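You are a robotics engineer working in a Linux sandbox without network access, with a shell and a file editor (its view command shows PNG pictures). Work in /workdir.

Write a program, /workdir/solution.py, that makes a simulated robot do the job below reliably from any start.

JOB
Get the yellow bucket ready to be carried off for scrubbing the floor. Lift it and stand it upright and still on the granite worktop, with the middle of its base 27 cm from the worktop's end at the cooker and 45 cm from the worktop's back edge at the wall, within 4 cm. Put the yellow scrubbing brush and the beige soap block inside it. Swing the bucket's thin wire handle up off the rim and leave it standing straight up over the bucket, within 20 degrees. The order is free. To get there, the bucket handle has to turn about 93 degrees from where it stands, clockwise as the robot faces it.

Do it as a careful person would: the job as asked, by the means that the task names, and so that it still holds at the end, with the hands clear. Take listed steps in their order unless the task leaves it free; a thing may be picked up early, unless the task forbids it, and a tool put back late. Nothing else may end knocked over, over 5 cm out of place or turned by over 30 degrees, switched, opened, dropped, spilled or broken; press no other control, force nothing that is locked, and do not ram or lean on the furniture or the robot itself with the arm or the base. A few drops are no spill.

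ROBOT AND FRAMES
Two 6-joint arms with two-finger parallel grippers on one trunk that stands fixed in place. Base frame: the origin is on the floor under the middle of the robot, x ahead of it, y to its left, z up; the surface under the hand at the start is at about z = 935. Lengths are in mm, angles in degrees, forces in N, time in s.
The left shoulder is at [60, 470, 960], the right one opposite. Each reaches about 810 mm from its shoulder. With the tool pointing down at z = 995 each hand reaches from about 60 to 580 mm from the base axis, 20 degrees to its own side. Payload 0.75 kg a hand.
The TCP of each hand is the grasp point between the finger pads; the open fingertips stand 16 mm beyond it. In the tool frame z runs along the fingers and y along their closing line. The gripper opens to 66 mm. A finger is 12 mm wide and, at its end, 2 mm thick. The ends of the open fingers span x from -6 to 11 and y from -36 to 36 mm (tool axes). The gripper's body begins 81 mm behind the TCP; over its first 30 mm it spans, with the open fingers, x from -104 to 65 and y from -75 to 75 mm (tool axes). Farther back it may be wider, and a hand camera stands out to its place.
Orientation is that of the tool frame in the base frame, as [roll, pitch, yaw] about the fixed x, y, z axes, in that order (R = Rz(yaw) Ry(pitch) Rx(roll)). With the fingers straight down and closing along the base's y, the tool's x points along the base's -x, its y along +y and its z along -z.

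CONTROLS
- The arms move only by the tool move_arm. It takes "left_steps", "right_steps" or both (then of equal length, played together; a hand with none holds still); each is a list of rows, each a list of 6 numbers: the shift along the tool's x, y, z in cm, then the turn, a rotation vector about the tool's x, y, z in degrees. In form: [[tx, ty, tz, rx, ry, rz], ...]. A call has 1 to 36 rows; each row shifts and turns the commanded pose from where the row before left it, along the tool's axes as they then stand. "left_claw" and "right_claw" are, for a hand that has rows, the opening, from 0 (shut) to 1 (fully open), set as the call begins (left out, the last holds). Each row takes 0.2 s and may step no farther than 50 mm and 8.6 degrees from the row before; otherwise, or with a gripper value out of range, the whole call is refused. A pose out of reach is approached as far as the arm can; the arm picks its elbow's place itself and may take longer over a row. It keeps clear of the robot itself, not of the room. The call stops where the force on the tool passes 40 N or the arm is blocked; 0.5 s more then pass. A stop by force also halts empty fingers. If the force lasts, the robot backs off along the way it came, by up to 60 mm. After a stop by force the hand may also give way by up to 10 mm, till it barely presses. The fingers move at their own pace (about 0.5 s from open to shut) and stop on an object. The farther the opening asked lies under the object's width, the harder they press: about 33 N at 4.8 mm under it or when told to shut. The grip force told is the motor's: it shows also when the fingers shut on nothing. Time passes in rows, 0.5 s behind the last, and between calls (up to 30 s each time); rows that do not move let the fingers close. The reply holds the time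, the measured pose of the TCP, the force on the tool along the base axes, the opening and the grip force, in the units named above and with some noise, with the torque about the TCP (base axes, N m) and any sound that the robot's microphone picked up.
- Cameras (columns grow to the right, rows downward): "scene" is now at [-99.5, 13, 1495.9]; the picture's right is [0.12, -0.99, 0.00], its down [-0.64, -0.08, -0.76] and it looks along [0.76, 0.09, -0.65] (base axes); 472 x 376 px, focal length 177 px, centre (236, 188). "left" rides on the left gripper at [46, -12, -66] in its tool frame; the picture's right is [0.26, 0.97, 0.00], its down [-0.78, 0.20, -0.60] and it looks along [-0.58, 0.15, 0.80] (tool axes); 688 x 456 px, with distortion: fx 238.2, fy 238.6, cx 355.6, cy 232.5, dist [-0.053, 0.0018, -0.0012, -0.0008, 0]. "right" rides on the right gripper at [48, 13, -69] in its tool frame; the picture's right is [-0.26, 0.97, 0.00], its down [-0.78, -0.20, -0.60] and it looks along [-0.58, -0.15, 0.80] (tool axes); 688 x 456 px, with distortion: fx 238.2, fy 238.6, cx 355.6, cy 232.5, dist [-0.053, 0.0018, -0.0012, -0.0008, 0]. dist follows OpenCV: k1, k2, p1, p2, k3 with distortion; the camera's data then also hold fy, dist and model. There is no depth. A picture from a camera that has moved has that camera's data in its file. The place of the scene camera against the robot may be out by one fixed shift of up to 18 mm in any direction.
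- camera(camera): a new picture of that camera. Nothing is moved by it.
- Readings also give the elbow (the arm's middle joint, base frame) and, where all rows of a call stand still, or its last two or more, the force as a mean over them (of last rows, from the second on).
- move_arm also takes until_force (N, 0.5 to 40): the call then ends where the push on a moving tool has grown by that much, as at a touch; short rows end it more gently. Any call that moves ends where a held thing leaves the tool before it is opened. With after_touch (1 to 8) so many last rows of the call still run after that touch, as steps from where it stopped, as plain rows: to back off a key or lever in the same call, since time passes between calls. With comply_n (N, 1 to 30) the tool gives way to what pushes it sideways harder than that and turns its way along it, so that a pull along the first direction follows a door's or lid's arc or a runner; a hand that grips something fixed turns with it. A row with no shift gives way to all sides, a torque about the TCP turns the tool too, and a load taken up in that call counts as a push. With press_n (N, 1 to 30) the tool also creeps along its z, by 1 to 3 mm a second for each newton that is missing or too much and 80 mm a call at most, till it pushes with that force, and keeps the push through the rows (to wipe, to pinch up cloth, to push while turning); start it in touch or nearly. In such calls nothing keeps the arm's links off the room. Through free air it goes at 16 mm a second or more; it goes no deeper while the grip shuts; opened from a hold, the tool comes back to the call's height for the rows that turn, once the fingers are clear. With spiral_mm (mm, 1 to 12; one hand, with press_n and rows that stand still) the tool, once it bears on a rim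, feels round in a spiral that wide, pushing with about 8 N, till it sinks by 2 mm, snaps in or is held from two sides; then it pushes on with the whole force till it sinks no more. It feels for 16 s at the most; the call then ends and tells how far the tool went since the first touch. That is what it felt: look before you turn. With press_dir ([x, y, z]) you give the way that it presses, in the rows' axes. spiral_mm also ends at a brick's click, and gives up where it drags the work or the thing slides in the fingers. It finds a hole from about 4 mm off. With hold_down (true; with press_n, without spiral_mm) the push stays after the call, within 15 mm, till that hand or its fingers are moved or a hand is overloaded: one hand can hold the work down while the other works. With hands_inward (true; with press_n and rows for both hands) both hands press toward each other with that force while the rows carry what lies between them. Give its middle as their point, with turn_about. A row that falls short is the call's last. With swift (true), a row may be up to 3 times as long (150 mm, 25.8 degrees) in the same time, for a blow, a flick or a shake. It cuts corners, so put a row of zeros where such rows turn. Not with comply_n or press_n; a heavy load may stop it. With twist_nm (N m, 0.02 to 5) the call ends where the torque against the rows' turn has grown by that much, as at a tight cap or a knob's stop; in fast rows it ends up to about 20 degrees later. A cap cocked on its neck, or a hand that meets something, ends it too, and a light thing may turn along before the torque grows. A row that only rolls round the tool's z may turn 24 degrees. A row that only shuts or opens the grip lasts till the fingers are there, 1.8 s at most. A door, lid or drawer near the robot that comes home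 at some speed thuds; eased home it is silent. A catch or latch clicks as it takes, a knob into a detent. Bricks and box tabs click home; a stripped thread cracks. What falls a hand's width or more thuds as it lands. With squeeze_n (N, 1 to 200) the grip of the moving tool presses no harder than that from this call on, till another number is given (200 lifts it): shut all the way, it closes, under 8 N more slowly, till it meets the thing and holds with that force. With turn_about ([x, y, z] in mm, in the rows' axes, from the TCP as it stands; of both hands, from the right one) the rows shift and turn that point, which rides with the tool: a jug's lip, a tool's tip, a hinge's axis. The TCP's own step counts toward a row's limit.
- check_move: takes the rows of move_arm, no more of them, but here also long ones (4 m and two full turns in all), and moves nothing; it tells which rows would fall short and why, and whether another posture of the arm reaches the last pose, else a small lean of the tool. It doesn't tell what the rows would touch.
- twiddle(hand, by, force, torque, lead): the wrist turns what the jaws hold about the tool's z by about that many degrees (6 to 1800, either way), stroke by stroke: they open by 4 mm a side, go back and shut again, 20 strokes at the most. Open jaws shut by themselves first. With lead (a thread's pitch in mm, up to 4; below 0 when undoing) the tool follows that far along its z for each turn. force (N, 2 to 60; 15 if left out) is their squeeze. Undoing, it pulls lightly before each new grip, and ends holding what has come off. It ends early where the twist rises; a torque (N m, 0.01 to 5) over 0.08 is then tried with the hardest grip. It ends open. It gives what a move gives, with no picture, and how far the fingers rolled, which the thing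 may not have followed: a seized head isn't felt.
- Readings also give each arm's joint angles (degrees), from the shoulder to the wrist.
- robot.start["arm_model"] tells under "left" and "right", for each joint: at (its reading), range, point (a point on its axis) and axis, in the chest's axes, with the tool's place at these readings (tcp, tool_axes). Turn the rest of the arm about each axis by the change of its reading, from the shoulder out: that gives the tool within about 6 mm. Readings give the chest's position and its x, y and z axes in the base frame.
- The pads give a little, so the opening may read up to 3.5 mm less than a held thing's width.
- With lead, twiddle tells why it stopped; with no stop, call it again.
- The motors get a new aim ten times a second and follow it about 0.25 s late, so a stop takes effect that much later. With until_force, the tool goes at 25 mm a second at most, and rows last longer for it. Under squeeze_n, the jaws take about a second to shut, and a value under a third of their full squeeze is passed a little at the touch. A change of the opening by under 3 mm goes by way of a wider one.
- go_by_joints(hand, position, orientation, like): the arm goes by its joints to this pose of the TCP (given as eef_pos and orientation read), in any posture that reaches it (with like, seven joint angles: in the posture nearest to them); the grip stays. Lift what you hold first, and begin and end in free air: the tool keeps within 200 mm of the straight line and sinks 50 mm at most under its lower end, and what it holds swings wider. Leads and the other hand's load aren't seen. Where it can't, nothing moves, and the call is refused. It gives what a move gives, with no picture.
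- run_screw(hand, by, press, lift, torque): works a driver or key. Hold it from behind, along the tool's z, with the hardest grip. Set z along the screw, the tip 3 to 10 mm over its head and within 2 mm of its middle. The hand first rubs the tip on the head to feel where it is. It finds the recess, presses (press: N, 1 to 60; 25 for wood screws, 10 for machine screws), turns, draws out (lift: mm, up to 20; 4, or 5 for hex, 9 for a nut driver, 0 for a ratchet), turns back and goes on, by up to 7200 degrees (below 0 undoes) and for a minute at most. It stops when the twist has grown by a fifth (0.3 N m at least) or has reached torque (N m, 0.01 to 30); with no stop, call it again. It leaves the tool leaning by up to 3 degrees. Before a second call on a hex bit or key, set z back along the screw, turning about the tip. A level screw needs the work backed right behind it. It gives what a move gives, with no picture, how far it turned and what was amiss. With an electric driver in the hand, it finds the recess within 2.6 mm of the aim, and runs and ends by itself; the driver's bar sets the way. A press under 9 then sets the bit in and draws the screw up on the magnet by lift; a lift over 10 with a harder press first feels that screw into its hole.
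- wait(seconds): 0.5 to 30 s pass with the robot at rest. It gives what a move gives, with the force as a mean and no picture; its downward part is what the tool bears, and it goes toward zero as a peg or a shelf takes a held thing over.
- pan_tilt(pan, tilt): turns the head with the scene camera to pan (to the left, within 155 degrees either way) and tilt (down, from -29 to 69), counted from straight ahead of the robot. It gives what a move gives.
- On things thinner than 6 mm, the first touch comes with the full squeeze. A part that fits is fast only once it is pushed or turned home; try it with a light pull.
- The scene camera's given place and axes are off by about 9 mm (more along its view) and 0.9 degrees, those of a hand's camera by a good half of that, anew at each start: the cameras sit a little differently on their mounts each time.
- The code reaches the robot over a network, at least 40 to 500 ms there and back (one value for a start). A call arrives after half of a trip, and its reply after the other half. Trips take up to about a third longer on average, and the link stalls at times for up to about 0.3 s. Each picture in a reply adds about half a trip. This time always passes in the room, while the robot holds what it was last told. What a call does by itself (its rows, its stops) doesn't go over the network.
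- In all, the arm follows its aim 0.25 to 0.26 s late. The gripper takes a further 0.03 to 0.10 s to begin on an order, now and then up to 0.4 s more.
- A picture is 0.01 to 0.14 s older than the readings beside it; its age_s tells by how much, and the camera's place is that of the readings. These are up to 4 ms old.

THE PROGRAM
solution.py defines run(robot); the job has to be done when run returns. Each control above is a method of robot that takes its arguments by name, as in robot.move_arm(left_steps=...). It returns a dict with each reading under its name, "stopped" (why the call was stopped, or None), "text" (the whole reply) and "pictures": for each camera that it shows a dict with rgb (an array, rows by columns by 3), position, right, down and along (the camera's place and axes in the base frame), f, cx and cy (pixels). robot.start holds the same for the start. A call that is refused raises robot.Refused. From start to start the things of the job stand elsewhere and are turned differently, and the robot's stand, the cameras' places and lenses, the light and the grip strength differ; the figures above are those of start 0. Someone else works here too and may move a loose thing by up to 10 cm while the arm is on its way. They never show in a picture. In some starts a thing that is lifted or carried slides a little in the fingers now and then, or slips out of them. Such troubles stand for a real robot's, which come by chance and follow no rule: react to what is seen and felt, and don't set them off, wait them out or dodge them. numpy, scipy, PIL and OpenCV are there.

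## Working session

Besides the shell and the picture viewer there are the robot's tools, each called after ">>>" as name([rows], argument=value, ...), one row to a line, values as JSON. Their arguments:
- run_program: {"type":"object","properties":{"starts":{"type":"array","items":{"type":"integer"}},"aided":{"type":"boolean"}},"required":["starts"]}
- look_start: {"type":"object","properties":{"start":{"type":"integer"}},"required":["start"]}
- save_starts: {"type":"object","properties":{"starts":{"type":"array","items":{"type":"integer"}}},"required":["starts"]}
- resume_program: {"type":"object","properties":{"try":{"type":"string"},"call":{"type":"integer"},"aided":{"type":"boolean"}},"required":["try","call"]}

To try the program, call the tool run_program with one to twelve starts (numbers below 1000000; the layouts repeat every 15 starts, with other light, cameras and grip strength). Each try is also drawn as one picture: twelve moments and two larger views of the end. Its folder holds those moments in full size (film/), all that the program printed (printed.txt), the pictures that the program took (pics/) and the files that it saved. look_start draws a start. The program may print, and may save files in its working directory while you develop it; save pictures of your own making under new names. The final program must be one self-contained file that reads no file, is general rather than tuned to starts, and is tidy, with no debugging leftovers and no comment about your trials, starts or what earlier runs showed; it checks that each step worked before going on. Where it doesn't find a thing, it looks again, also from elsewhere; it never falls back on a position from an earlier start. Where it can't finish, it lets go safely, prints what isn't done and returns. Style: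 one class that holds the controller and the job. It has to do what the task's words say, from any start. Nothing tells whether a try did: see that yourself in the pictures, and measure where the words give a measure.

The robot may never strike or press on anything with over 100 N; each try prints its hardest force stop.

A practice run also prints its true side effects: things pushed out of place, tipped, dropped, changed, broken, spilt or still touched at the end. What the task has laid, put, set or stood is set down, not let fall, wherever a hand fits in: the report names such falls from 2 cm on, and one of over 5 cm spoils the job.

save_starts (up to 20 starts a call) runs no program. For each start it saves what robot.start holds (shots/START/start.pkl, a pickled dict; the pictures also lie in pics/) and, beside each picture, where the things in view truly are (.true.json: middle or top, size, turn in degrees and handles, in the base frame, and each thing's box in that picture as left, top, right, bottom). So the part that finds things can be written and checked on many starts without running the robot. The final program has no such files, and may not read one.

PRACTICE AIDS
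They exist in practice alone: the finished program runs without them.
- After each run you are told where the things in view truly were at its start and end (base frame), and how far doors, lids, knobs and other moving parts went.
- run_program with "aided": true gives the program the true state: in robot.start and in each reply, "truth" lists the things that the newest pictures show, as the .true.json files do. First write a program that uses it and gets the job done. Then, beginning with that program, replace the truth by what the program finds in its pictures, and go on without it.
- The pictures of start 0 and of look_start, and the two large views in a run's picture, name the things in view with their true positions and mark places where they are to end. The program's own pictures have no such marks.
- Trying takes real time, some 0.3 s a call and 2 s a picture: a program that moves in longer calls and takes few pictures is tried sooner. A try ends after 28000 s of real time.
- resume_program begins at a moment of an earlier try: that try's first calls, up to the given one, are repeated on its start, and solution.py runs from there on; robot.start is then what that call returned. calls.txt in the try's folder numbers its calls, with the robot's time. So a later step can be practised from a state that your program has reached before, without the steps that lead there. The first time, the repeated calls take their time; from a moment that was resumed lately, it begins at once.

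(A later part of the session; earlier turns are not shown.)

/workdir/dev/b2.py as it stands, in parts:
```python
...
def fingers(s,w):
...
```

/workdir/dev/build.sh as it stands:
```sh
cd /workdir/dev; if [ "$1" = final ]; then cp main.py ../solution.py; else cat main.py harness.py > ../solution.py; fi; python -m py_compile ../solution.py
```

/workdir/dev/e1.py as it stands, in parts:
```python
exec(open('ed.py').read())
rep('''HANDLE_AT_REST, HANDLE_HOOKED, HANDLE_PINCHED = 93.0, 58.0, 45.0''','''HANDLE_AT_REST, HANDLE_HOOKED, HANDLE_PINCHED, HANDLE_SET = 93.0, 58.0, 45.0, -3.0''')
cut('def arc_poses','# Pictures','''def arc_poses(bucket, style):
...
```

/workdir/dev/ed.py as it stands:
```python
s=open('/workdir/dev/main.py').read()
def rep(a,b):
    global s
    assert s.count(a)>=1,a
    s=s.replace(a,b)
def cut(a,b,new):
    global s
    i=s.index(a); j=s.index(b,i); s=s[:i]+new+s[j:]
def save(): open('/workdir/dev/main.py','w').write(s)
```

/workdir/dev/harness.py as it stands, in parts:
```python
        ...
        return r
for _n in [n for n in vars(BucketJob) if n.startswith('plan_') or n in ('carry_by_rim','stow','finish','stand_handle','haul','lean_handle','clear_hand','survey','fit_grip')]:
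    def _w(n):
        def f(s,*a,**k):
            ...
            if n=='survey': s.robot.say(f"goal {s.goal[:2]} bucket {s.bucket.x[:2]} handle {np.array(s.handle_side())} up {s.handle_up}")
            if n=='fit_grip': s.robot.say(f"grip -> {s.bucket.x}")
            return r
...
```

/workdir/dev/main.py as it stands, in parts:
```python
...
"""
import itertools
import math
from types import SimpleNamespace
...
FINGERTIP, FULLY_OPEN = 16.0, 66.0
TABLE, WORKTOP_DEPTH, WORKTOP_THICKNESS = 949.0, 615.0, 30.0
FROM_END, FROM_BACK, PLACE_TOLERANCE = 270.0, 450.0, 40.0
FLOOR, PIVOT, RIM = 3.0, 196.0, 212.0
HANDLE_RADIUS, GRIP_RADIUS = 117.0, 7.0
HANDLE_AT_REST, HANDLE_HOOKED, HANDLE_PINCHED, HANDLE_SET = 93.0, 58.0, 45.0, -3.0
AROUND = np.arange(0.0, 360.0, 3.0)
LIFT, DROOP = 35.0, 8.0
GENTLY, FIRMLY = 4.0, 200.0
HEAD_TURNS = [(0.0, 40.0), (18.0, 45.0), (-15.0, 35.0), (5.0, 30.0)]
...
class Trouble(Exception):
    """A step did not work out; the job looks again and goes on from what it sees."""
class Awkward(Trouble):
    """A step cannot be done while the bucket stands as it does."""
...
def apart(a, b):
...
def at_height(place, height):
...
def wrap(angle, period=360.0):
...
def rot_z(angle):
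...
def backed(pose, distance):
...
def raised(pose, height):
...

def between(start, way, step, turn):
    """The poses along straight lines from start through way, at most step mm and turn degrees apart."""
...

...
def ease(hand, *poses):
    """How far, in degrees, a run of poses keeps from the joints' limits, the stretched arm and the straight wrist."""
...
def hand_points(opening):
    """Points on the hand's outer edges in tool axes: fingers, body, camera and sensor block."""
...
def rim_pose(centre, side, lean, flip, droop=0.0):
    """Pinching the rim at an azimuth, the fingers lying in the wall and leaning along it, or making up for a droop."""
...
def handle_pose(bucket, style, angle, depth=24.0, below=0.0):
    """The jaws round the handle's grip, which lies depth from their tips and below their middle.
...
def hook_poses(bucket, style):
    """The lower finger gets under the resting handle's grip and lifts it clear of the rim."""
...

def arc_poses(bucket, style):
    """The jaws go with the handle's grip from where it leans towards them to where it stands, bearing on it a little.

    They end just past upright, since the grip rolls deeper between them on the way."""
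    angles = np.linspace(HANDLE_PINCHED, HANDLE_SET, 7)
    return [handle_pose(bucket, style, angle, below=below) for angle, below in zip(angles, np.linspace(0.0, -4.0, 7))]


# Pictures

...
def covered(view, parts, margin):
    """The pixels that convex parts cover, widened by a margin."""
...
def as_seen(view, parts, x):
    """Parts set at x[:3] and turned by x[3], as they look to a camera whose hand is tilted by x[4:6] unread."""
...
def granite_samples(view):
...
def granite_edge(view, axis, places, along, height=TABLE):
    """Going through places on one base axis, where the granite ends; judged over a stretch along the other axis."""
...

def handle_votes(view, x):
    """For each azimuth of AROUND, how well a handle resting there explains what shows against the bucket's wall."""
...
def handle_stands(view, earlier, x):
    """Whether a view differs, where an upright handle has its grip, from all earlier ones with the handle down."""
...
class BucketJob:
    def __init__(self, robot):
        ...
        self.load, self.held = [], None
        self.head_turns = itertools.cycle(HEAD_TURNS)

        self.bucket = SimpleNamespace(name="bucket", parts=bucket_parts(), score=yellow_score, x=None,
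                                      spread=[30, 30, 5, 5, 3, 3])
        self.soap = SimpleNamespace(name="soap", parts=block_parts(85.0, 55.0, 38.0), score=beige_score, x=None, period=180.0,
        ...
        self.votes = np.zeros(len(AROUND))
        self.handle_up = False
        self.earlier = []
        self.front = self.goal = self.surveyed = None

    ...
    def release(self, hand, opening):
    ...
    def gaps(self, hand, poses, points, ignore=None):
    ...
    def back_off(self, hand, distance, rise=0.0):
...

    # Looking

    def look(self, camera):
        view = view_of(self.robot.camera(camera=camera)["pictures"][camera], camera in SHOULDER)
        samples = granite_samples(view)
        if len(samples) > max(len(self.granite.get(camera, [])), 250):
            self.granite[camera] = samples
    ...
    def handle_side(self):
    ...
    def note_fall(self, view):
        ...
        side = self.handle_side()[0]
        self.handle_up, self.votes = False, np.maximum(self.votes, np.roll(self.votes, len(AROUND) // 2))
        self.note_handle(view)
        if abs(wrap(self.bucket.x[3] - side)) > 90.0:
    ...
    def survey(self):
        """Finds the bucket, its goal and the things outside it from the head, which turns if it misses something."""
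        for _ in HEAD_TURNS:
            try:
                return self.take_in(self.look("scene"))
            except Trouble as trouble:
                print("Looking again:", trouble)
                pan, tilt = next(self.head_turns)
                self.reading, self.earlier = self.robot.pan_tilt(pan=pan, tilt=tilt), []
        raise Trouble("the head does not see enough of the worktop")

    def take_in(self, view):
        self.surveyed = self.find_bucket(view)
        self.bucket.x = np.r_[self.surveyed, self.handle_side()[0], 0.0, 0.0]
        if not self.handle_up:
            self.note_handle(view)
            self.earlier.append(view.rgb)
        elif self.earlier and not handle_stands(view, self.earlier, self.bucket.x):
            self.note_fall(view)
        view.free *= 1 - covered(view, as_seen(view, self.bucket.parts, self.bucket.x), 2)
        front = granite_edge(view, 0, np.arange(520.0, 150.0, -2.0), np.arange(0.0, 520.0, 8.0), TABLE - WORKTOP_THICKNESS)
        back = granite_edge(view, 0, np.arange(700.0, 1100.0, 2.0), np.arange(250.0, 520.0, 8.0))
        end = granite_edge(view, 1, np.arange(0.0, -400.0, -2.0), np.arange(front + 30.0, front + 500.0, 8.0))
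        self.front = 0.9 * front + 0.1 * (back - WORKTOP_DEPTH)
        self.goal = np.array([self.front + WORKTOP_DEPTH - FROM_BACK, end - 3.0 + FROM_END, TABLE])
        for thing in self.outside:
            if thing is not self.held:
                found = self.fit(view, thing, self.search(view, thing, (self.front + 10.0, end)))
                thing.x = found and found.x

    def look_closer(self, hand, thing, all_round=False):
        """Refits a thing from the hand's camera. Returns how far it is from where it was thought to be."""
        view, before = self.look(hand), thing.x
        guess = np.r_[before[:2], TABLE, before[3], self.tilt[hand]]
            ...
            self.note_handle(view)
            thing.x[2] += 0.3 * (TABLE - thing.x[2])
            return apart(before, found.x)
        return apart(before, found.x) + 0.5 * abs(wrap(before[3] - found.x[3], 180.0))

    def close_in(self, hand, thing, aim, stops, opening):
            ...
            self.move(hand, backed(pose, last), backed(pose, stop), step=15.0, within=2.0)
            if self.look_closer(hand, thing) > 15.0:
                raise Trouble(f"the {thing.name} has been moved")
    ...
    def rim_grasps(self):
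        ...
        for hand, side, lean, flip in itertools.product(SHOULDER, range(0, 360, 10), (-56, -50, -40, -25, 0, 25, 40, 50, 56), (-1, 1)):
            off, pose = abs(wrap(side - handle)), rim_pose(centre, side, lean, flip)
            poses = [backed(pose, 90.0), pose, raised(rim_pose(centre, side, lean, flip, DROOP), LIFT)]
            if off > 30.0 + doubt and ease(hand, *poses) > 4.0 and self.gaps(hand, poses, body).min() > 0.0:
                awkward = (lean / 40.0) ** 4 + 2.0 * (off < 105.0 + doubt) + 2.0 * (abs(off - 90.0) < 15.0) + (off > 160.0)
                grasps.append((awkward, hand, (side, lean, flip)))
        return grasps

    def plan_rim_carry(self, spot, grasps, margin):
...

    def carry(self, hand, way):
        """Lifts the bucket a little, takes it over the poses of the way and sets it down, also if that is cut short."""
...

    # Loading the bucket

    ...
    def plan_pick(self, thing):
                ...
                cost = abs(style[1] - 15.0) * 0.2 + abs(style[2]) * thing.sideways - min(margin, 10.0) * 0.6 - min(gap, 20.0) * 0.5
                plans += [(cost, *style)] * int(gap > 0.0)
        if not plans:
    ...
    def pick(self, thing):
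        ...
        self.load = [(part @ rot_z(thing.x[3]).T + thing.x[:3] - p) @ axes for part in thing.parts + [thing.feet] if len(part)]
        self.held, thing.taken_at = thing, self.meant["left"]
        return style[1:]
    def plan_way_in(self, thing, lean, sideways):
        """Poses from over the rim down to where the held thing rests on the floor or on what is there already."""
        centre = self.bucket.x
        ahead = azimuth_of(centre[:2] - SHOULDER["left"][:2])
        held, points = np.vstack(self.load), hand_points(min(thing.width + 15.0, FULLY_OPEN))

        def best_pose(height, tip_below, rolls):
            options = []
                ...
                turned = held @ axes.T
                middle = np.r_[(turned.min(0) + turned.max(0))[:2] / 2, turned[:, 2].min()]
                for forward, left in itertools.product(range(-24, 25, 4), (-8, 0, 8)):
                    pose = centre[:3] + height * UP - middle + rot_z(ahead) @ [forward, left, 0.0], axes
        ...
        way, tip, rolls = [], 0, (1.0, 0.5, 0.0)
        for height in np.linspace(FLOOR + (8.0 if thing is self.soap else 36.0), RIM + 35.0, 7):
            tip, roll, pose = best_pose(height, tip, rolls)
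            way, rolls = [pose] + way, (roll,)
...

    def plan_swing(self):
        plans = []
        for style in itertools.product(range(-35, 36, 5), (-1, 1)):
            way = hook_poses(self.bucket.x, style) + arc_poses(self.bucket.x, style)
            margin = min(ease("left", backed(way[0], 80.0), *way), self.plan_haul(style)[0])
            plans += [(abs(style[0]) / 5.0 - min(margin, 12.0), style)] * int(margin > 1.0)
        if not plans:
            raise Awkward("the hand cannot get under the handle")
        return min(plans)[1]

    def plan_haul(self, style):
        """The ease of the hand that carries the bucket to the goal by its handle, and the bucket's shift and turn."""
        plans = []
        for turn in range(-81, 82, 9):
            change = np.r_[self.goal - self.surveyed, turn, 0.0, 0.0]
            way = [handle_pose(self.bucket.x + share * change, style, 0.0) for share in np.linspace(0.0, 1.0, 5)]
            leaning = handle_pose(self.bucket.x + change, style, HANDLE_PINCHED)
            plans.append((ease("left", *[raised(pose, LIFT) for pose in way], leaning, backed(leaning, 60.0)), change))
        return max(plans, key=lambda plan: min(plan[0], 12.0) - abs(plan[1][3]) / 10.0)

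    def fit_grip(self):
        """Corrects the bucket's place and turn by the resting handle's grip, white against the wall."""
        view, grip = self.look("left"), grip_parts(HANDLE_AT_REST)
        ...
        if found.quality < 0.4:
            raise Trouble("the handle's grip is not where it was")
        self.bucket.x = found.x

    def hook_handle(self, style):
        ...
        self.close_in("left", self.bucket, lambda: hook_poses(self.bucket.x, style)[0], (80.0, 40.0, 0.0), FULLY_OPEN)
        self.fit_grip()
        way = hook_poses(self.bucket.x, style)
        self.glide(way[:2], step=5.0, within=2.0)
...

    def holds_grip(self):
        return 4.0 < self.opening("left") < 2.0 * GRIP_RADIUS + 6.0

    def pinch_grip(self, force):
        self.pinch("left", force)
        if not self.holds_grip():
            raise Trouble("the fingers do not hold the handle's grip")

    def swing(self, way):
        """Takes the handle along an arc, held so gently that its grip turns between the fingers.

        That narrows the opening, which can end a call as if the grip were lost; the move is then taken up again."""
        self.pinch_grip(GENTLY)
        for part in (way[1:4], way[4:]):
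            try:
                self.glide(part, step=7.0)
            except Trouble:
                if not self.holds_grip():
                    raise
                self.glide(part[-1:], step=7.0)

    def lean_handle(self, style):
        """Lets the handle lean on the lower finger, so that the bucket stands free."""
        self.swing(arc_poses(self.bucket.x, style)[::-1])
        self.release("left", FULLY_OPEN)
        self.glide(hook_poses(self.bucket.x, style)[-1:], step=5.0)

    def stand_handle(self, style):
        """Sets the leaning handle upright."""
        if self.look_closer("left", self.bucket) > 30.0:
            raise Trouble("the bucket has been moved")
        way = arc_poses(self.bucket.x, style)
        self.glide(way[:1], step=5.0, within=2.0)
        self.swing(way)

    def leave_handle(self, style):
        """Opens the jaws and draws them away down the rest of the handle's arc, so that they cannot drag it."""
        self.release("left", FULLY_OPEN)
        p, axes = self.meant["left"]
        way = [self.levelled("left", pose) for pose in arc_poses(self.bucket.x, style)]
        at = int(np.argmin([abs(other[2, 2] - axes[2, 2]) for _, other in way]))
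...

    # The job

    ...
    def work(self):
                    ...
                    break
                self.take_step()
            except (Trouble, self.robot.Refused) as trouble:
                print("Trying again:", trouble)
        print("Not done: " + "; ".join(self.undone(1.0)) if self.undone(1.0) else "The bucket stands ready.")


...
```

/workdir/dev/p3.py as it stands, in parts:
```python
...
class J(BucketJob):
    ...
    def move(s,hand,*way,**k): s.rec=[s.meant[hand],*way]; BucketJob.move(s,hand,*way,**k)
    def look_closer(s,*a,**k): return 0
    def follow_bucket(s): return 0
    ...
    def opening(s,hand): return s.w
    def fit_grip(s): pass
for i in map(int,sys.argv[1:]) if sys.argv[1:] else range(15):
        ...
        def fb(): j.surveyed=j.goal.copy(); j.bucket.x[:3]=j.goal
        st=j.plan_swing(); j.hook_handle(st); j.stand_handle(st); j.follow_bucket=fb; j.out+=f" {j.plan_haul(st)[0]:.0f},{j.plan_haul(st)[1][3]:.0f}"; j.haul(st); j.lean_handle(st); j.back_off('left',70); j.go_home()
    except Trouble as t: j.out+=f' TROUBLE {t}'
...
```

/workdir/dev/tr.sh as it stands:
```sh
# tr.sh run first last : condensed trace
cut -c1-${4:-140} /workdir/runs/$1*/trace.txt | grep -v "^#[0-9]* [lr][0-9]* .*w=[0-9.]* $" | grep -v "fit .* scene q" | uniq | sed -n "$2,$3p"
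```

```bash
cd /workdir/dev; cat > tf.sh <<'E'
# tf.sh run fromcall tocall [width]: trace between calls, without soap/brush states
awk -v a=$2 -v b=$3 '{n=substr($1,2)+0; if(n>=a&&n<=b)print}' /workdir/runs/$1*/trace.txt | sed -E "${5:-s/ ?[RS]\[[^ ]*//g}" | grep -v "fit .* scene q" | cut -c1-${4:-130}
E
grep -n "finish \[" ../runs/017_start1/trace.txt | head -3; bash tf.sh 017_start1 62 150
```

```text
82:#67 finish []
128:#104 finish []
182:#148 finish []
#62 l2 [370 72 1260] e=[-0 -1 -2] w=23.6
#63 l23 [388 54 1072] e=[1 2 2] w=23.6
#64 l4 [387 54 1073] e=[1 2 3] w=41.4
#65 l17 [358 85 1302] e=[-2 -0 3] w=41.4 
#66 l20 [302 469 1159] e=[2 -1 2] w=41.4 
#67 goal [439 53] bucket [376 57] handle [158 3] up False
#67 finish []
#67 plan_swing -> (0, 1)
#68 l32 [204 120 1208] e=[-2 -3 -3] w=66.1 
#69 fit bucket hand q0.63 err=[-5 -0 5] yaw 1 tilt [-1 4]
#70 l4 [231 108 1186] e=[-2 -2 -1] w=66.1 
#71 l2 [234 108 1184] e=[1 -1 -3] w=66.1 
#72 l2 [234 110 1187] e=[1 0 1] w=66.1 
#73 fit bucket hand q0.59 err=[-4 -4 6] yaw -2 tilt [-1 4]
#74 l4 [266 97 1164] e=[1 0 0] w=66.1 
#75 fit bucket hand q0.74 err=[-3 -6 7] yaw -1 tilt [-1 3]
#76 grip -> [376 54 961 157 -1 3]
#77 l6 [281 95 1172] e=[0 0 -2] w=66.1 
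#78 l13 [301 87 1240] e=[0 1 1] w=66.1 B[381,54,1055]y-112t0 H56
#78 stand_handle [(0, 1)]
#79 fit bucket hand q0.84 err=[-6 -6 7] yaw 1 tilt [-2 3]
#80 l3 [307 79 1229] e=[1 1 0] w=66.1 H60
#81 l8 [306 78 1229] e=[0 0 -1] w=12.5 B[381,55,1055]y-112t0 H46
#82 l9 [344 61 1254] e=[1 -0 -1] w=11.4 B[381,55,1055]y-113t0 H24
#83 l9 [386 44 1262] e=[-2 1 1] w=10.3 stopped in row 9 (left hand): the held thing left the tool; the commanH5
#84 l1 [385 43 1262] e=[-2 0 1] w=9.1 
#85 haul [(0, 1)]
#86 l4 [386 43 1262] e=[-2 0 1] w=8.0 
#87 l5 [371 44 1294] e=[-3 -0 -7] w=8.0 B[368,57,1087]y-113t1 H3
#88 l9 [442 42 1296] e=[-2 2 -4] w=8.0 B[441,53,1091]y-113t2
#89 l7 [443 42 1261] e=[-2 2 -2] w=8.0 B[439,54,1055]y-113t0 H6
#90 lean_handle [(0, 1)]
#91 l8 [443 42 1261] e=[-2 2 -1] w=8.7
#92 l10 [393 64 1255] e=[-1 3 0] w=8.4 B[402,68,1055]y-112t0 H14
#93 l9 [355 80 1233] e=[-3 3 4] w=8.4 B[398,70,1055]y-111t0 H36
#94 l4 [353 81 1233] e=[-5 4 3] w=66.1 H52
#95 l2 [347 84 1237] e=[-4 4 5] w=66.1 H49
#95 stand_handle [(0, 1)]
#96 fit bucket hand q0.59 err=[41 -28 2] yaw -1 tilt [-3 -1]
#97 l5 [366 77 1231] e=[-4 4 5] w=66.1 
#98 l2 [369 73 1224] e=[-0 1 -2] w=66.1 H51
#99 l8 [371 72 1225] e=[1 -1 -0] w=3.0 B[398,70,1055]y-112t0 H33
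#99 TROUBLE in stand_handle: the fingers do not hold the handle's grip
#100 l4 [371 72 1225] e=[1 -0 -0] w=65.7 H50
#101 l1 [371 72 1225] e=[1 -0 -0] w=65.7 
#102 l6 [311 96 1257] e=[-1 -1 -1] w=65.7 H49
#102 TROUBLE in finish: the fingers do not hold the handle's grip
#103 l36 [301 474 1158] e=[1 4 0] w=65.7 H93
#104 goal [439 53] bucket [391 73] handle [158 3] up False
#104 finish []
#104 plan_swing -> (0, 1)
#105 l31 [220 142 1219] e=[-4 3 6] w=65.7 
#106 fit bucket hand q0.65 err=[-4 2 5] yaw 2 tilt [-1 4]
#107 l4 [248 131 1192] e=[-4 3 5] w=65.7 
#108 l2 [252 129 1187] e=[-0 1 1] w=65.7 
#109 fit bucket hand q0.63 err=[-4 -2 6] yaw -0 tilt [-1 4]
#110 l4 [281 114 1164] e=[-1 2 1] w=65.7 
#111 fit bucket hand q0.83 err=[-4 -5 6] yaw -1 tilt [-2 3]
#112 grip -> [393 70 960 157 -2 3]
#113 l6 [296 111 1174] e=[-0 1 0] w=65.7 
#114 l13 [316 104 1240] e=[-1 2 2] w=65.7 H56
#114 stand_handle [(0, 1)]
#115 fit bucket hand q0.82 err=[-5 -8 7] yaw 1 tilt [-3 3]
#116 l4 [323 93 1230] e=[-1 2 1] w=65.7 H59
#117 l2 [323 92 1231] e=[-1 1 2] w=65.7 
#118 l2 [323 91 1229] e=[-0 -0 -1] w=65.7 H60
#119 l8 [323 91 1230] e=[-0 -1 0] w=12.5 H46
#120 l9 [360 75 1254] e=[-0 -0 -1] w=11.4 H23
#121 l9 [403 59 1262] e=[-2 2 1] w=9.9 stopped in row 9 (left hand): the held thing left the tool; the commanB[398,71,1055]y-112t0
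#122 l1 [403 59 1263] e=[-2 2 1] w=9.9 
#123 haul [(0, 1)]
#124 l4 [403 57 1264] e=[-3 0 2] w=8.7 B[399,68,1056]y-112t1 H3
#125 l5 [393 61 1297] e=[-3 1 -4] w=8.7 B[390,74,1090]y-113t2 H2
#126 l5 [445 40 1296] e=[-3 1 -5] w=8.7 B[443,52,1090]y-113t3 H1
#127 l7 [446 41 1262] e=[-2 2 -1] w=8.7 B[442,53,1055]y-112t0 H4
#128 lean_handle [(0, 1)]
#129 l8 [446 41 1262] e=[-3 2 -1] w=9.5 B[441,53,1055]y-112t0
#130 l9 [397 61 1256] e=[-3 2 1] w=9.5 B[413,66,1055]y-106t0 H15
#131 l9 [358 75 1234] e=[-4 1 5] w=9.9 B[409,70,1055]y-105t0 H37
#132 l4 [358 77 1234] e=[-5 3 4] w=66.1 H52
#133 l2 [352 80 1237] e=[-4 3 5] w=66.1 H50
#133 stand_handle [(0, 1)]
#134 fit bucket hand q0.54 err=[42 -37 5] yaw -2 tilt [-5 -2]
#135 l6 [377 66 1234] e=[-4 3 6] w=66.1 H46
#136 l2 [381 63 1231] e=[-1 0 3] w=66.1
#137 l2 [382 63 1232] e=[0 0 4] w=66.1 
#138 l2 [382 63 1226] e=[1 1 -2] w=66.1 H48
#139 l8 [382 63 1220] e=[1 0 -7] w=5.7 H34
#140 l9 [421 47 1248] e=[2 0 -6] w=4.9 B[408,68,1056]y-106t0 H9
#141 l9 [464 27 1252] e=[1 -1 -8] w=4.6 B[422,61,1055]y-116t0 H-7
#142 haul [(0, 1)]
#143 l4 [466 27 1252] e=[2 -1 -8] w=3.4 B[423,60,1055]y-116t0 H-6
#143 TROUBLE in haul: the fingers do not hold the handle's grip
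#144 l4 [466 27 1256] e=[3 -1 -4] w=65.7 H-7
#145 l19 [381 63 1228] e=[-0 1 1] w=65.7 H51
#146 l6 [324 83 1258] e=[-0 -2 -3] w=65.7 H88
#146 TROUBLE in finish: the fingers do not hold the handle's grip
#147 l35 [298 473 1158] e=[-2 2 1] w=65.7 H93
#148 goal [439 53] bucket [414 62] handle [157 2] up False
#148 finish []
#148 plan_swing -> (0, 1)
#149 l29 [245 132 1220] e=[-4 3 6] w=65.7 
#150 fit bucket hand q0.66 err=[-3 3 5] yaw 2 tilt [-1 4]
```

```bash
cd /workdir/dev; grep -n "TROUBLE\|stopped\|finish \[\|haul \[" ../runs/017_start6/trace.txt | cut -c1-120| head -40; echo; bash tf.sh 017_start5 0 16
```

```text
38:#29 l36 [416 324 1030] e=[49 199 -202] w=0.0 stopped in row 1 (left hand): the held thing left the tool; the comman
39:#29 TROUBLE in stow: stopped in row 1 (left hand): the held thing left the tool; the commanded pose is now the measur
99:#77 finish []
121:#96 haul [(0, -1)]
140:#112 haul [(0, -1)]
159:#128 haul [(0, -1)]
184:#149 finish []
192:#155 haul [(0, -1)]
212:#172 haul [(0, -1)]
231:#188 haul [(0, -1)]
255:#208 finish []
266:#217 haul [(0, -1)]
285:#233 haul [(0, -1)]
305:#250 haul [(0, -1)]
329:#270 finish []
341:#280 haul [(0, -1)]
360:#296 haul [(0, -1)]
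379:#312 haul [(0, -1)]
403:#332 finish []
414:#341 haul [(0, -1)]

#3 goal [481 73] bucket [462 -30] handle [-84 9] up False
#3 carry_by_rim []
#3 plan_rim_carry -> ('left', (90, -40, 1), -50)
#4 l28 [415 82 1214] e=[2 -0 -1] w=56.1 B[487,-47,1055]y7t0 H93
#5 fit bucket hand q0.72 err=[8 16 -6] yaw -3 tilt [-1 -2]
#6 l4 [415 82 1214] e=[2 -0 -0] w=56.1 
#7 l2 [406 82 1230] e=[1 -1 0] w=56.1 
#7 TROUBLE in carry_by_rim: the left hand cannot reach there
#8 l22 [304 470 1159] e=[3 0 1] w=56.1 
#9 goal [492 73] bucket [463 -31] handle [-84 4] up False
#9 carry_by_rim []
#9 plan_rim_carry -> ('left', (90, -40, 1), -50)
#10 l4 [303 471 1158] e=[3 1 0] w=56.1 
#11 l5 [303 470 1220] e=[2 -0 -1] w=56.1 
#11 TROUBLE in carry_by_rim: the left hand cannot reach there
#12 l8 [302 470 1157] e=[2 0 -1] w=56.1 
#13 goal [481 73] bucket [463 -31] handle [-84 2] up False
#13 carry_by_rim []
#13 plan_rim_carry -> ('left', (90, -40, 1), -50)
#14 l4 [302 470 1157] e=[2 0 -1] w=56.1 
#15 l5 [302 470 1221] e=[1 0 -0] w=56.1 
#15 TROUBLE in carry_by_rim: the left hand cannot reach there
#16 l8 [302 470 1158] e=[2 0 0] w=56.1 
```

```bash
cd /workdir/dev; grep "TROUBLE\|stopped\|finish \[\|haul \[\|goal" ../runs/017_start7/trace.txt | cut -c1-120| head -24; echo; grep "TROUBLE\|stopped\|finish \[\|haul \[\|goal" ../runs/017_start9/trace.txt | cut -c1-120| head -40
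```

```text
#3 goal [450 113] bucket [386 -22] handle [-5 30] up False
#19 goal [450 115] bucket [384 89] handle [80 7] up False
#40 goal [450 115] bucket [384 90] handle [80 4] up False
#62 goal [450 115] bucket [384 90] handle [80 3] up False
#62 finish []
#77 l9 [376 76 1257] e=[2 8 1] w=10.8 stopped in row 9 (left hand): the held thing left the tool; the commanH6
#79 haul [(0, -1)]
#97 haul [(0, -1)]
#108 TROUBLE in stand_handle: the bucket has been moved
#111 TROUBLE in finish: the bucket has been moved
#117 goal [447 115] bucket [459 195] handle [87 2] up True
#117 finish []
#126 haul [(-5, -1)]
#127 TROUBLE in haul: the fingers do not hold the handle's grip
#130 TROUBLE in finish: the fingers do not hold the handle's grip
#132 goal [447 115] bucket [459 195] handle [87 2] up True
#132 finish []
#142 haul [(-5, -1)]
#143 TROUBLE in haul: the fingers do not hold the handle's grip
#146 TROUBLE in finish: the fingers do not hold the handle's grip
#148 goal [447 115] bucket [459 195] handle [87 2] up True
#148 finish []
#159 haul [(-5, -1)]
#160 TROUBLE in haul: the fingers do not hold the handle's grip

#3 goal [508 53] bucket [465 -78] handle [-101 7] up False
#19 goal [509 53] bucket [464 62] handle [-150 4] up False
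#25 TROUBLE in carry_by_rim: the bucket has been moved
#27 goal [509 53] bucket [464 62] handle [-150 4] up False
#40 goal [507 51] bucket [440 86] handle [159 3] up False
#62 goal [507 51] bucket [440 86] handle [160 3] up False
#85 goal [507 53] bucket [440 86] handle [160 2] up False
#85 finish []
#101 haul [(0, 1)]
#117 haul [(0, 1)]
#128 TROUBLE in stand_handle: the bucket has been moved
#131 TROUBLE in finish: the bucket has been moved
#133 goal [496 53] bucket [468 91] handle [161 3] up False
#133 finish []
#148 haul [(0, 1)]
#164 haul [(0, 1)]
#180 haul [(0, 1)]
#200 goal [498 53] bucket [445 99] handle [157 2] up True
#200 finish []
#207 haul [(0, 1)]
#218 TROUBLE in stand_handle: the bucket has been moved
#221 TROUBLE in finish: the bucket has been moved
#223 goal [507 51] bucket [490 81] handle [159 2] up False
#223 finish []
#241 haul [(0, -1)]
#262 goal [507 53] bucket [494 53] handle [161 3] up True
```

```bash
cd /workdir/dev; bash tf.sh 017_start7 72 118; echo; bash tf.sh 017_start6 92 128
```

```text
#72 fit bucket hand q0.48 err=[-1 6 -1] yaw 2 tilt [2 4]
#73 l3 [394 155 1222] e=[1 0 -2] w=66.0 H61
#74 l2 [393 155 1225] e=[1 0 1] w=66.0 H60
#75 l8 [393 156 1225] e=[0 1 1] w=13.0 H46
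#76 l9 [384 116 1250] e=[-0 0 0] w=12.5 B[378,77,1055]y167t0 H23
#77 l9 [376 76 1257] e=[2 8 1] w=10.8 stopped in row 9 (left hand): the held thing left the tool; the commanH6
#78 l2 [375 72 1258] e=[1 4 2] w=11.0 H4
#79 haul [(0, -1)]
#80 l4 [375 71 1258] e=[1 2 2] w=10.0 B[378,76,1055]y167t0
#81 l4 [374 76 1294] e=[1 3 -1] w=10.0 B[375,82,1091]y167t1 H3
#82 l9 [442 102 1293] e=[0 3 -2] w=10.0 B[442,107,1090]y176t1
#83 l7 [442 104 1258] e=[0 5 1] w=10.0 B[444,108,1055]y176t0 H4
#84 lean_handle [(0, -1)]
#85 l8 [442 104 1258] e=[0 5 1] w=10.8 H5
#86 l9 [439 152 1252] e=[-3 5 2] w=10.8 B[444,133,1055]y-177t0 H17
#87 l9 [441 192 1229] e=[-4 3 5] w=10.2 B[445,135,1055]y-179t0 H38
#88 l4 [442 193 1229] e=[-3 5 5] w=66.0 H54
#89 l2 [443 198 1232] e=[-2 3 5] w=66.0 H52
#89 stand_handle [(0, -1)]
#90 fit bucket hand q0.43 err=[16 -19 -0] yaw -7 tilt [-2 1]
#91 l5 [462 195 1230] e=[-3 4 6] w=66.0 H53
#92 l2 [466 194 1226] e=[1 3 2] w=66.0 H55
#93 l2 [466 193 1224] e=[1 2 -0] w=66.0 
#94 l8 [465 192 1224] e=[-0 1 -0] w=8.2 H40
#95 l9 [465 150 1247] e=[2 0 -3] w=7.5 B[445,139,1055]y-176t0 H17
#96 l9 [462 105 1256] e=[2 3 -1] w=7.0 B[443,141,1056]y-174t1 H-4
#97 haul [(0, -1)]
#98 l4 [462 104 1256] e=[2 2 -1] w=7.0 B[443,140,1056]y-175t1
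#99 l6 [462 142 1290] e=[2 -0 -5] w=7.0 B[444,176,1090]y-175t1 H-3
#100 l5 [464 101 1290] e=[2 -0 -5] w=7.0 B[444,134,1091]y-175t2 H-5
#101 l7 [464 101 1256] e=[2 -1 -2] w=7.0 B[446,134,1057]y-175t1 H-3
#102 lean_handle [(0, -1)]
#103 l8 [463 101 1256] e=[1 -1 -2] w=7.0
#104 l13 [468 177 1247] e=[2 -1 -3] w=6.8 B[453,174,1055]y-168t0 H15
#105 l9 [467 219 1225] e=[-2 1 0] w=6.2 B[455,181,1055]y-170t0 H35
#106 l4 [467 219 1225] e=[-2 1 0] w=66.0 H52
#107 l2 [469 224 1228] e=[-0 -0 1] w=66.0 H49
#107 stand_handle [(0, -1)]
#108 fit bucket hand q0.45 err=[26 -12 -1] yaw -10 tilt [-1 -2]
#108 TROUBLE in stand_handle: the bucket has been moved
#109 l4 [469 224 1227] e=[-0 -1 0] w=66.0 
#110 l1 [469 224 1228] e=[-0 -1 1] w=66.0 
#111 l6 [473 285 1267] e=[1 3 0] w=66.0 H93
#111 TROUBLE in finish: the bucket has been moved
#112 l24 [299 473 1158] e=[-2 2 -0] w=66.0 
#117 goal [447 115] bucket [459 195] handle [87 2] up True
#117 finish []
#117 plan_swing -> (-5, -1)
#118 l24 [459 335 1266] e=[-3 8 7] w=66.0 

#92 l2 [391 186 1226] e=[0 0 -1] w=65.7 
#93 l8 [390 186 1227] e=[-1 1 -0] w=12.7 B[385,98,1055]y172t0 H47
#94 l9 [385 145 1255] e=[0 0 2] w=12.4 B[386,100,1055]y172t0 H23
#95 l9 [378 99 1264] e=[1 2 5] w=10.8 H2
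#96 haul [(0, -1)]
#97 l4 [378 99 1264] e=[1 1 5] w=10.2 B[386,99,1055]y172t0
#98 l4 [380 102 1292] e=[2 -2 -6] w=10.2 B[387,106,1084]y172t1
#99 l9 [442 6 1289] e=[2 -3 -9] w=10.2 B[444,9,1086]y-171t1
#100 l7 [440 7 1260] e=[-1 -2 -0] w=10.2 B[445,13,1055]y-171t0
#101 lean_handle [(0, -1)]
#102 l8 [440 7 1260] e=[-1 -2 -0] w=10.8 
#103 l10 [433 59 1247] e=[-0 -2 -6] w=10.5 B[442,24,1055]y-174t0 H25
#104 l9 [428 99 1224] e=[1 -3 -3] w=10.8 B[441,30,1055]y-174t0 H44
#105 l4 [426 101 1225] e=[-1 -1 -2] w=66.0 H58
#106 l2 [425 107 1231] e=[-1 -1 1] w=66.0 H55
#106 stand_handle [(0, -1)]
#107 fit bucket hand q0.83 err=[-5 10 -1] yaw -1 tilt [1 -0]
#108 l2 [424 113 1222] e=[-1 -2 -1] w=66.0 H61
#109 l8 [424 114 1224] e=[0 -0 0] w=12.7 H47
#110 l9 [429 73 1250] e=[-2 -2 1] w=12.1 B[441,31,1055]y-174t0 H24
#111 l9 [436 25 1260] e=[-2 -1 5] w=11.2 H2
#112 haul [(0, -1)]
#113 l4 [436 24 1261] e=[-2 -3 5] w=10.2 H1
#114 l5 [438 45 1282] e=[5 -5 -13] w=10.2 B[439,51,1078]y-175t2 H3
#115 l5 [440 18 1286] e=[2 -3 -9] w=10.2 B[442,22,1082]y-174t1 H2
#116 l7 [437 20 1260] e=[-1 -1 3] w=10.5 B[442,24,1055]y-174t0
#117 lean_handle [(0, -1)]
#118 l8 [437 20 1260] e=[-1 -1 3] w=10.8 H3
#119 l11 [428 82 1244] e=[1 -3 -5] w=10.5 B[436,40,1055]y-176t0 H28
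#120 l9 [421 123 1221] e=[0 -2 -2] w=11.2 B[429,49,1055]y-179t0 H46
#121 l4 [420 124 1222] e=[-1 -1 -1] w=66.0 B[429,50,1055]y-179t0 H60
#122 l2 [420 130 1228] e=[-0 -2 2] w=66.0 H57
#122 stand_handle [(0, -1)]
#123 fit bucket hand q0.75 err=[-4 10 -0] yaw 5 tilt [1 -0]
#124 l2 [414 132 1224] e=[0 -2 -0] w=66.0 H60
#125 l8 [413 134 1225] e=[0 -1 0] w=12.7 B[429,50,1055]y-178t0 H47
#126 l9 [417 92 1252] e=[-2 -2 2] w=11.8 B[430,52,1055]y-179t0 H23
#127 l9 [424 45 1262] e=[-3 -2 6] w=10.5 B[432,54,1056]y179t1 H0
#128 haul [(0, -1)]
```

```bash
cd /workdir/dev; for r in ../runs/017* ../runs/016*; do echo $r; grep -B1 -E " l4 .*w=(4[0-9]|6[56])\.[0-9] .*[RS]\[[0-9,-]*,(103[0-9]|97[0-9])\]" $r/trace.txt | grep -E " l[12][0-9] .*w=[25][0-9]\." | cut -c1-130; done; bash tf.sh 017_start9 19 40
```

```text
../runs/017_start1
#38 l22 [381 57 987] e=[-1 0 -5] w=52.8 S[377,59,985]y128t8
#63 l23 [388 54 1072] e=[1 2 2] w=23.6 R[385,56,1043]y-53t5
../runs/017_start5
../runs/017_start6
#52 l21 [383 108 987] e=[0 -1 -1] w=52.4 S[383,98,975]y-47t4
#73 l21 [380 99 1073] e=[1 0 3] w=24.8 S[383,97,971]y-47t0 R[386,91,1038]y134t11
../runs/017_start7
#36 l21 [370 76 989] e=[-2 0 -2] w=52.2 S[371,76,984]y133t7
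#58 l22 [377 77 1070] e=[1 5 -1] w=24.0 R[380,77,1038]y-47t8
../runs/017_start8
#49 l22 [431 102 988] e=[-1 4 -2] w=52.6 S[429,98,982]y137t5
#75 l23 [451 109 1074] e=[0 3 1] w=22.7 R[437,93,1046]y-45t30
../runs/017_start9
#58 l22 [443 88 986] e=[-0 2 -4] w=52.0 S[439,89,977]y-43t5
#81 l18 [448 82 1085] e=[0 1 -2] w=23.9 R[440,89,1057]y136t21
../runs/016_start1
#33 l22 [400 55 985] e=[-1 0 -5] w=52.1 S[398,57,980]y129t6
#56 l22 [403 58 1068] e=[2 2 -2] w=22.8 R[401,60,1040]y-52t6
../runs/016_start3
#49 l23 [434 78 1001] e=[1 2 -4] w=52.6 S[434,78,991]y135t21
#78 l21 [423 87 1076] e=[-1 0 1] w=23.2 R[424,86,1041]y135t6
../runs/016_start4
#32 l24 [432 71 986] e=[-2 1 -2] w=52.0 S[431,71,980]y-46t0
#54 l21 [434 61 1075] e=[1 0 -2] w=24.1 R[433,67,1042]y-48t11
../runs/016_start9
#48 l22 [439 82 985] e=[-0 -1 -5] w=52.0 S[437,81,983]y-43t7
#111 l19 [437 71 1084] e=[-0 -0 -6] w=24.2 R[435,81,1057]y133t22
#19 goal [509 53] bucket [464 62] handle [-150 4] up False
#19 carry_by_rim []
#19 plan_rim_carry -> ('left', (90, -40, 1), -50)
#20 l24 [414 170 1215] e=[-1 -4 0] w=55.9 
#21 fit bucket hand q0.60 err=[3 3 -5] yaw -0 tilt [-2 2]
#22 l4 [440 171 1180] e=[-2 -1 1] w=55.9 
#23 fit bucket hand q0.61 err=[-19 -1 7] yaw 1 tilt [-5 3]
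#24 l4 [440 171 1180] e=[-1 -1 0] w=55.9 
#25 l7 [394 174 1252] e=[0 -2 1] w=55.9 
#25 TROUBLE in carry_by_rim: the bucket has been moved
#26 l21 [302 470 1158] e=[2 -0 0] w=55.9 
#27 goal [509 53] bucket [464 62] handle [-150 4] up False
#27 carry_by_rim []
#27 plan_rim_carry -> ('left', (90, -40, 1), -50)
#28 l26 [409 163 1214] e=[-3 -5 1] w=55.9 
#29 fit bucket hand q0.66 err=[-20 -3 8] yaw -2 tilt [-5 3]
#30 l5 [417 163 1188] e=[-1 -0 0] w=55.9 
#31 fit bucket hand q0.55 err=[-6 -1 1] yaw -0 tilt [-4 4]
#31 plan_rim_carry -> ('left', (90, -40, 1), -50)
#32 l7 [463 164 1146] e=[-3 -0 -0] w=55.9 
#33 l4 [464 164 1144] e=[-2 -0 -3] w=4.4 B[462,61,1055]y-61t0
#34 l4 [466 161 1178] e=[-0 -2 -4] w=3.4 B[462,55,1095]y-63t3
#35 l17 [521 152 1181] e=[1 2 -1] w=3.4 B[437,89,1101]y-112t1
#36 l7 [523 151 1138] e=[2 1 -6] w=3.4 B[439,88,1059]y-111t2
#37 l4 [521 151 1142] e=[1 0 -3] w=55.6 B[438,86,1055]y-111t0
#38 l7 [499 189 1219] e=[0 -1 1] w=55.6 
#39 l16 [302 470 1158] e=[2 -1 -0] w=55.6 
#40 goal [507 51] bucket [440 86] handle [159 3] up False
#40 stow ['soap']
```

```bash
cd /workdir/dev; cp main.py main_v5.py; cat > e2.py <<'E'
exec(open('ed.py').read())
rep('''HANDLE_AT_REST, HANDLE_HOOKED, HANDLE_PINCHED, HANDLE_SET = 93.0, 58.0, 45.0, -3.0''','''HANDLE_AT_REST, HANDLE_HOOKED, HANDLE_PINCHED = 93.0, 58.0, 45.0''')
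cut('def arc_poses','# Pictures','''def arc_poses(bucket, style):
    """The jaws go with the handle's grip from where it leans towards them to where it stands, bearing on it a little."""
    return [handle_pose(bucket, style, HANDLE_PINCHED * (1.0 - share), 21.0, -2.0 * share) for share in np.linspace(0, 1, 7)]


''')
rep('''def between(start''','''def carried(pose, centre, shift, turn):
    """Where a pose gets to along with a thing that is shifted, and turned about its centre."""
    return centre + shift + rot_z(turn) @ (pose[0] - centre), rot_z(turn) @ pose[1]


def between(start''')
# state
rep('''        self.head_turns = itertools.cycle(HEAD_TURNS)
''','''        self.head_turns = itertools.cycle(HEAD_TURNS)
        self.head_shift, self.mismatch = np.zeros(3), np.zeros(3)
        self.setbacks, self.random = 0, np.random.default_rng(0)
''')
rep('''        self.handle_up = False
        self.earlier = []
''','''        self.handle_up, self.handle_missed = False, 0
        self.earlier, self.edges = [], []
''')
rep('''    # Looking

''','''    def whim(self):
        """A random addition to a plan's cost. It grows while a step keeps failing, so that other ways are tried."""
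        return 2.0 * max(self.setbacks - 1, 0) * self.random.random()

    # Looking

''')
rep('''        samples = granite_samples(view)
''','''        if not view.by_hand:
            view.eye = view.tcp = view.eye + self.head_shift
        samples = granite_samples(view)
''')
rep('''        self.handle_up, self.votes = False, np.maximum(self.votes, np.roll(self.votes, len(AROUND) // 2))
''','''        self.handle_up, self.handle_missed = False, 0
        self.votes = np.maximum(self.votes, np.roll(self.votes, len(AROUND) // 2))
''')
rep('''        """Finds the bucket, its goal and the things outside it from the head, which turns if it misses something."""
''','''        """Finds the bucket, its goal and the things outside it from the head, which turns if it misses something.

        The place of the head's camera is first corrected by where a hand's camera has seen the bucket."""
        if np.linalg.norm(self.mismatch) < 45.0:
            self.head_shift += 0.6 * self.mismatch
        self.mismatch = np.zeros(3)
''')
rep('''                self.reading, self.earlier = self.robot.pan_tilt(pan=pan, tilt=tilt), []''','''                self.reading, self.earlier, self.edges = self.robot.pan_tilt(pan=pan, tilt=tilt), [], []''')
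cut('    def take_in','    def look_closer','''    def take_in(self, view):
        self.surveyed = self.find_bucket(view)
        self.bucket.x = np.r_[self.surveyed, self.handle_side()[0], 0.0, 0.0]
        if not self.handle_up:
            self.note_handle(view)
            self.earlier.append(view.rgb)
        elif self.handle_missed > 1 or self.earlier and not handle_stands(view, self.earlier, self.bucket.x):
            self.note_fall(view)
        view.free *= 1 - covered(view, as_seen(view, self.bucket.parts, self.bucket.x), 2)
        try:
            self.edges.append(worktop_corner(view) - self.head_shift)
        except Trouble:
            if not self.edges:
                raise
        corner = np.median(self.edges, axis=0) + self.head_shift
        self.front, self.goal = corner[0], corner + [WORKTOP_DEPTH - FROM_BACK, FROM_END, 0.0]
        for thing in self.outside:
            if thing is not self.held:
                found = self.fit(view, thing, self.search(view, thing, corner + [10.0, 0.0, 0.0]))
                thing.x = found and found.x

''')
rep('''def handle_votes(''','''def worktop_corner(view):
    """Where the worktop's front edge meets its end at the cooker."""
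    front = granite_edge(view, 0, np.arange(520.0, 150.0, -2.0), np.arange(0.0, 520.0, 8.0), TABLE - WORKTOP_THICKNESS)
    back = granite_edge(view, 0, np.arange(700.0, 1100.0, 2.0), np.arange(250.0, 520.0, 8.0))
    end = granite_edge(view, 1, np.arange(0.0, -400.0, -2.0), np.arange(front + 30.0, front + 500.0, 8.0))
    return np.array([0.9 * front + 0.1 * (back - WORKTOP_DEPTH), end - 3.0, TABLE])


def handle_votes(''')
rep('''            thing.x[2] += 0.3 * (TABLE - thing.x[2])
''','''            thing.x[2] += 0.3 * (TABLE - thing.x[2])
            self.mismatch = at_height(thing.x, TABLE) - self.surveyed
''')
rep('''            if self.look_closer(hand, thing) > 15.0:''','''            if self.look_closer(hand, thing) > max(15.0, 0.5 * stop):''')
# rim grasps
cut('''            off, pose = abs(wrap(side - handle)), rim_pose''','''        return grasps''','''            off, pose = abs(wrap(side - handle)), rim_pose(centre, side, lean, flip)
            poses = [backed(pose, 90.0), pose, raised(rim_pose(centre, side, lean, flip, DROOP), LIFT)]
            margin = ease(hand, *[self.levelled(hand, pose) for pose in poses])
            if off > 30.0 + doubt and margin > 4.0 and self.gaps(hand, poses, body).min() > 0.0:
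                awkward = (lean / 40.0) ** 4 + 2.0 * (off < 105.0 + doubt) + 2.0 * (abs(off - 90.0) < 15.0) + (off > 160.0)
                grasps.append((awkward + max(14.0 - margin, 0.0) / 6.0 + self.whim(), hand, (side, lean, flip)))
''')
cut('    def carry(self','    # Loading','''    def carry(self, hand, way, plumb=False):
        """Lifts the bucket a little, takes it over the poses of the way and sets it down, also if that is cut short.

        With plumb, the grip is eased just above the worktop, so that what it holds turns by the bucket's weight."""
        try:
            self.move(hand, raised(way[0], LIFT), step=10.0)
            self.move(hand, *[raised(pose, LIFT) for pose in way], step=15.0, turn=4.0)
            if plumb:
                self.move(hand, raised(way[-1], 0.6 * LIFT), step=6.0)
                self.pinch(hand, GENTLY)
        finally:
            if self.opening(hand) > 2.0:
                p, axes = self.meant[hand]
                self.move(hand, (at_height(p, way[0][0][2] - (0.0 if plumb else 3.0)), axes), step=5.0)

''')
rep('''                plans += [(cost, *style)] * int(gap > 0.0)''','''                plans += [(cost + self.whim(), *style)] * int(gap > 0.0)''')
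rep('''        def best_pose(height, tip_below, rolls):''','''        def best_pose(height, tip_below, rolls, sink):''')
rep('''                middle = np.r_[(turned.min(0) + turned.max(0))[:2] / 2, turned[:, 2].min()]
''','''                middle = (turned.min(0) + turned.max(0)) / 2
                middle[2] = turned[:, 2].min() + sink * (underside @ axes[2] - turned[:, 2].min())
''')
rep('''        held, points = np.vstack(self.load), hand_points(min(thing.width + 15.0, FULLY_OPEN))
''','''        held, points = np.vstack(self.load), hand_points(min(thing.width + 15.0, FULLY_OPEN))
        underside = thing.underside
''')
rep('underside @ axes[2]','thing.underside @ axes[2]'); rep('        underside = thing.underside\n','')
rep('''        for height in np.linspace(FLOOR + (8.0 if thing is self.soap else 36.0), RIM + 35.0, 7):
            tip, roll, pose = best_pose(height, tip, rolls)''','''        for height in np.linspace(FLOOR + (8.0 if thing is self.soap else 36.0), RIM + 35.0, 7):
            tip, roll, pose = best_pose(height, tip, rolls, 0.0 if way else 0.55)''')
rep('''        """Poses from over the rim down to where the held thing rests on the floor or on what is there already."""''','''        """Poses from over the rim down to where the held thing rests on the floor or on what is there already.

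        A thing held aslant is sunk a little farther, so that it levels out between the fingers and does not drop."""''')
rep('''        self.held, thing.taken_at = thing, self.meant["left"]''','''        self.held, thing.taken_at, thing.underside = thing, self.meant["left"], (thing.x[:3] - p) @ axes''')
cut('    def plan_swing','    def fit_grip','''    def plan_swing(self):
        plans = []
        for style in itertools.product(range(-35, 36, 5), (-1, 1)):
            way = [self.levelled("left", pose) for pose in hook_poses(self.bucket.x, style) + arc_poses(self.bucket.x, style)]
            margin = min(ease("left", backed(way[0], 80.0), *way), self.plan_haul(way[-1])[0])
            plans += [(abs(style[0]) / 5.0 - min(margin, 12.0) + self.whim(), style)] * int(margin > 1.0)
        if not plans:
            raise Awkward("the hand cannot get under the handle")
        return min(plans)[1]

    def plan_haul(self, pose):
        """For a hand that holds the standing handle in a pose: its ease, the bucket's turn and its way to the goal."""
        plans, shift = [], self.goal - self.surveyed
        for turn in range(-81, 82, 9):
            way = [carried(pose, self.bucket.x[:3], share * shift, share * turn) for share in np.linspace(0.0, 1.0, 5)]
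            plans.append((ease("left", *[raised(each, LIFT) for each in way], way[-1], backed(way[-1], 80.0)), turn, way))
        return max(plans, key=lambda plan: min(plan[0], 12.0) - abs(plan[1]) / 10.0)

''')
cut('    def holds_grip','    # The job','''    def holds_grip(self):
        return 4.0 < self.opening("left") < 2.0 * GRIP_RADIUS + 6.0

    def pinch_grip(self, force):
        self.pinch("left", force)
        if not self.holds_grip():
            self.handle_missed += 1
            raise Trouble("the fingers do not hold the handle's grip")
        self.handle_missed = 0

    def stand_handle(self, style):
        """Sets the leaning handle upright, held so gently that its grip turns between the fingers.

        That narrows the opening, which can end a call as if the grip were lost; the move is then taken up again."""
        way = arc_poses(self.bucket.x, style)
        self.glide(way[:1], step=5.0, within=2.0)
        self.pinch_grip(GENTLY)
        for part in (way[1:4], way[4:]):
            try:
                self.glide(part, step=7.0)
            except Trouble:
                if not self.holds_grip():
                    raise
                self.glide(part[-1:], step=7.0)

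    def haul(self):
        """Carries the bucket to the goal by its handle, which hangs plumb as it is set down."""
        _, turn, way = self.plan_haul(self.meant["left"])
        self.pinch_grip(FIRMLY)
        self.carry("left", way, plumb=True)
        self.note_turn(turn)
        self.bucket.x[3] += turn
        self.follow_bucket()

    def finish(self):
        """Raises the handle, brings the bucket to the goal by it, and leaves it standing."""
        style = self.plan_swing()
        try:
            if self.handle_up:
                self.retake_handle(style)
            else:
                self.hook_handle(style)
                self.stand_handle(style)
            self.follow_bucket()
            for _ in range(3):
                self.haul()
                if apart(self.surveyed, self.goal) < 0.25 * PLACE_TOLERANCE:
                    break
        finally:
            self.release("left", FULLY_OPEN)
            self.back_off("left", 80.0)

''')
rep('''                self.take_step()
            except (Trouble, self.robot.Refused) as trouble:
                print("Trying again:", trouble)''','''                self.take_step()
                self.setbacks = 0
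            except (Trouble, self.robot.Refused) as trouble:
                print("Trying again:", trouble)
                self.setbacks += 1''')
save()
E
python e2.py; grep -n "handle_up" main.py; sed -i "s/'lean_handle',//" harness.py; python - <<'E'
s=open('p3.py').read()
s=s.replace("j.out+=f\" {j.plan_haul(st)[0]:.0f},{j.plan_haul(st)[1][3]:.0f}\"; j.haul(st); j.lean_handle(st); j.back_off('left',70)","ph=j.plan_haul(j.meant['left']); j.out+=f\" {ph[0]:.0f},{ph[1]:.0f}\"; j.haul(); j.back_off('left',80)")
s=s.replace("def look_closer(s,*a,**k)","def look_closer(s,*a)").replace("def look_closer(s,*a)","def look_closer(s,*a,**k)")
open('p3.py','w').write(s)
E
bash build.sh; python p3.py | sed -E 's/ \[[^]]*\]//g'
```

```text
535:        self.handle_up, self.handle_missed = False, 0
621:            top = PIVOT + HANDLE_RADIUS + GRIP_RADIUS if self.handle_up else RIM
730:        if not self.handle_up:
740:        self.handle_up, self.handle_missed = False, 0
778:        if not self.handle_up:
800:        if self.handle_up:
1089:        self.handle_up = True
1135:            if self.handle_up:
1154:        if not self.handle_up:
0 r soap brush finish (0, -1) 20,0 0.1s
1 r soap brush finish (0, 1) 22,0 0.1s
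2 l soap brush finish (10, 1) 21,-18 0.1s
3 r l soap brush finish (0, -1) 15,0 0.1s
4 r l soap brush finish (0, -1) 16,0 0.1s
5 l l soap brush finish (0, 1) 22,0 0.1s
6 r soap brush finish (-10, -1) 14,18 0.1s
7 l soap brush finish (0, -1) 21,0 0.1s
8 r l soap brush finish (0, -1) 20,0 0.1s
9 r l soap brush finish (0, 1) 20,0 0.1s
10 r soap brush finish (0, -1) 19,0 0.1s
11 r soap brush finish (0, 1) 22,0 0.1s
12 l l soap brush finish (0, 1) 22,0 0.1s
13 r soap brush finish (0, -1) 16,0 0.1s
14 r l soap brush finish (0, -1) 25,0 0.1s
```

```bash
cd /workdir/dev; cat > e3.py <<'E'
exec(open('ed.py').read())
rep('import itertools\n','import contextlib\nimport itertools\n')
rep('''        way = arc_poses(self.bucket.x, style)
        self.glide(way[:1], step=5.0, within=2.0)''','''        with contextlib.suppress(Trouble):
            self.look_closer("left", self.bucket)
        way = arc_poses(self.bucket.x, style)
        self.glide(way[:1], step=5.0, within=2.0)''')
rep('''        """Corrects the bucket's place and turn by the resting handle's grip, white against the wall."""''','''        """The bucket's place and turn as the resting handle's grip shows them, white against the wall."""''')
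rep('''            raise Trouble("the handle's grip is not where it was")
        self.bucket.x = found.x''','''            raise Trouble("the handle's grip is not where it was")
        return found.x''')
rep('''        self.fit_grip()
        way = hook_poses(self.bucket.x, style)''','''        way = hook_poses(self.fit_grip(), style)''')
save()
E
python e3.py; sed -i 's/grip -> {s.bucket.x}/grip -> {r}/' harness.py; sed -i 's/def fit_grip(s): pass/def fit_grip(s): return s.bucket.x/' p3.py; bash build.sh; python p3.py 0 | sed -E 's/ \[[^]]*\]//g'
```

```text
0 r soap brush finish (0, -1) 20,0 0.1s
```

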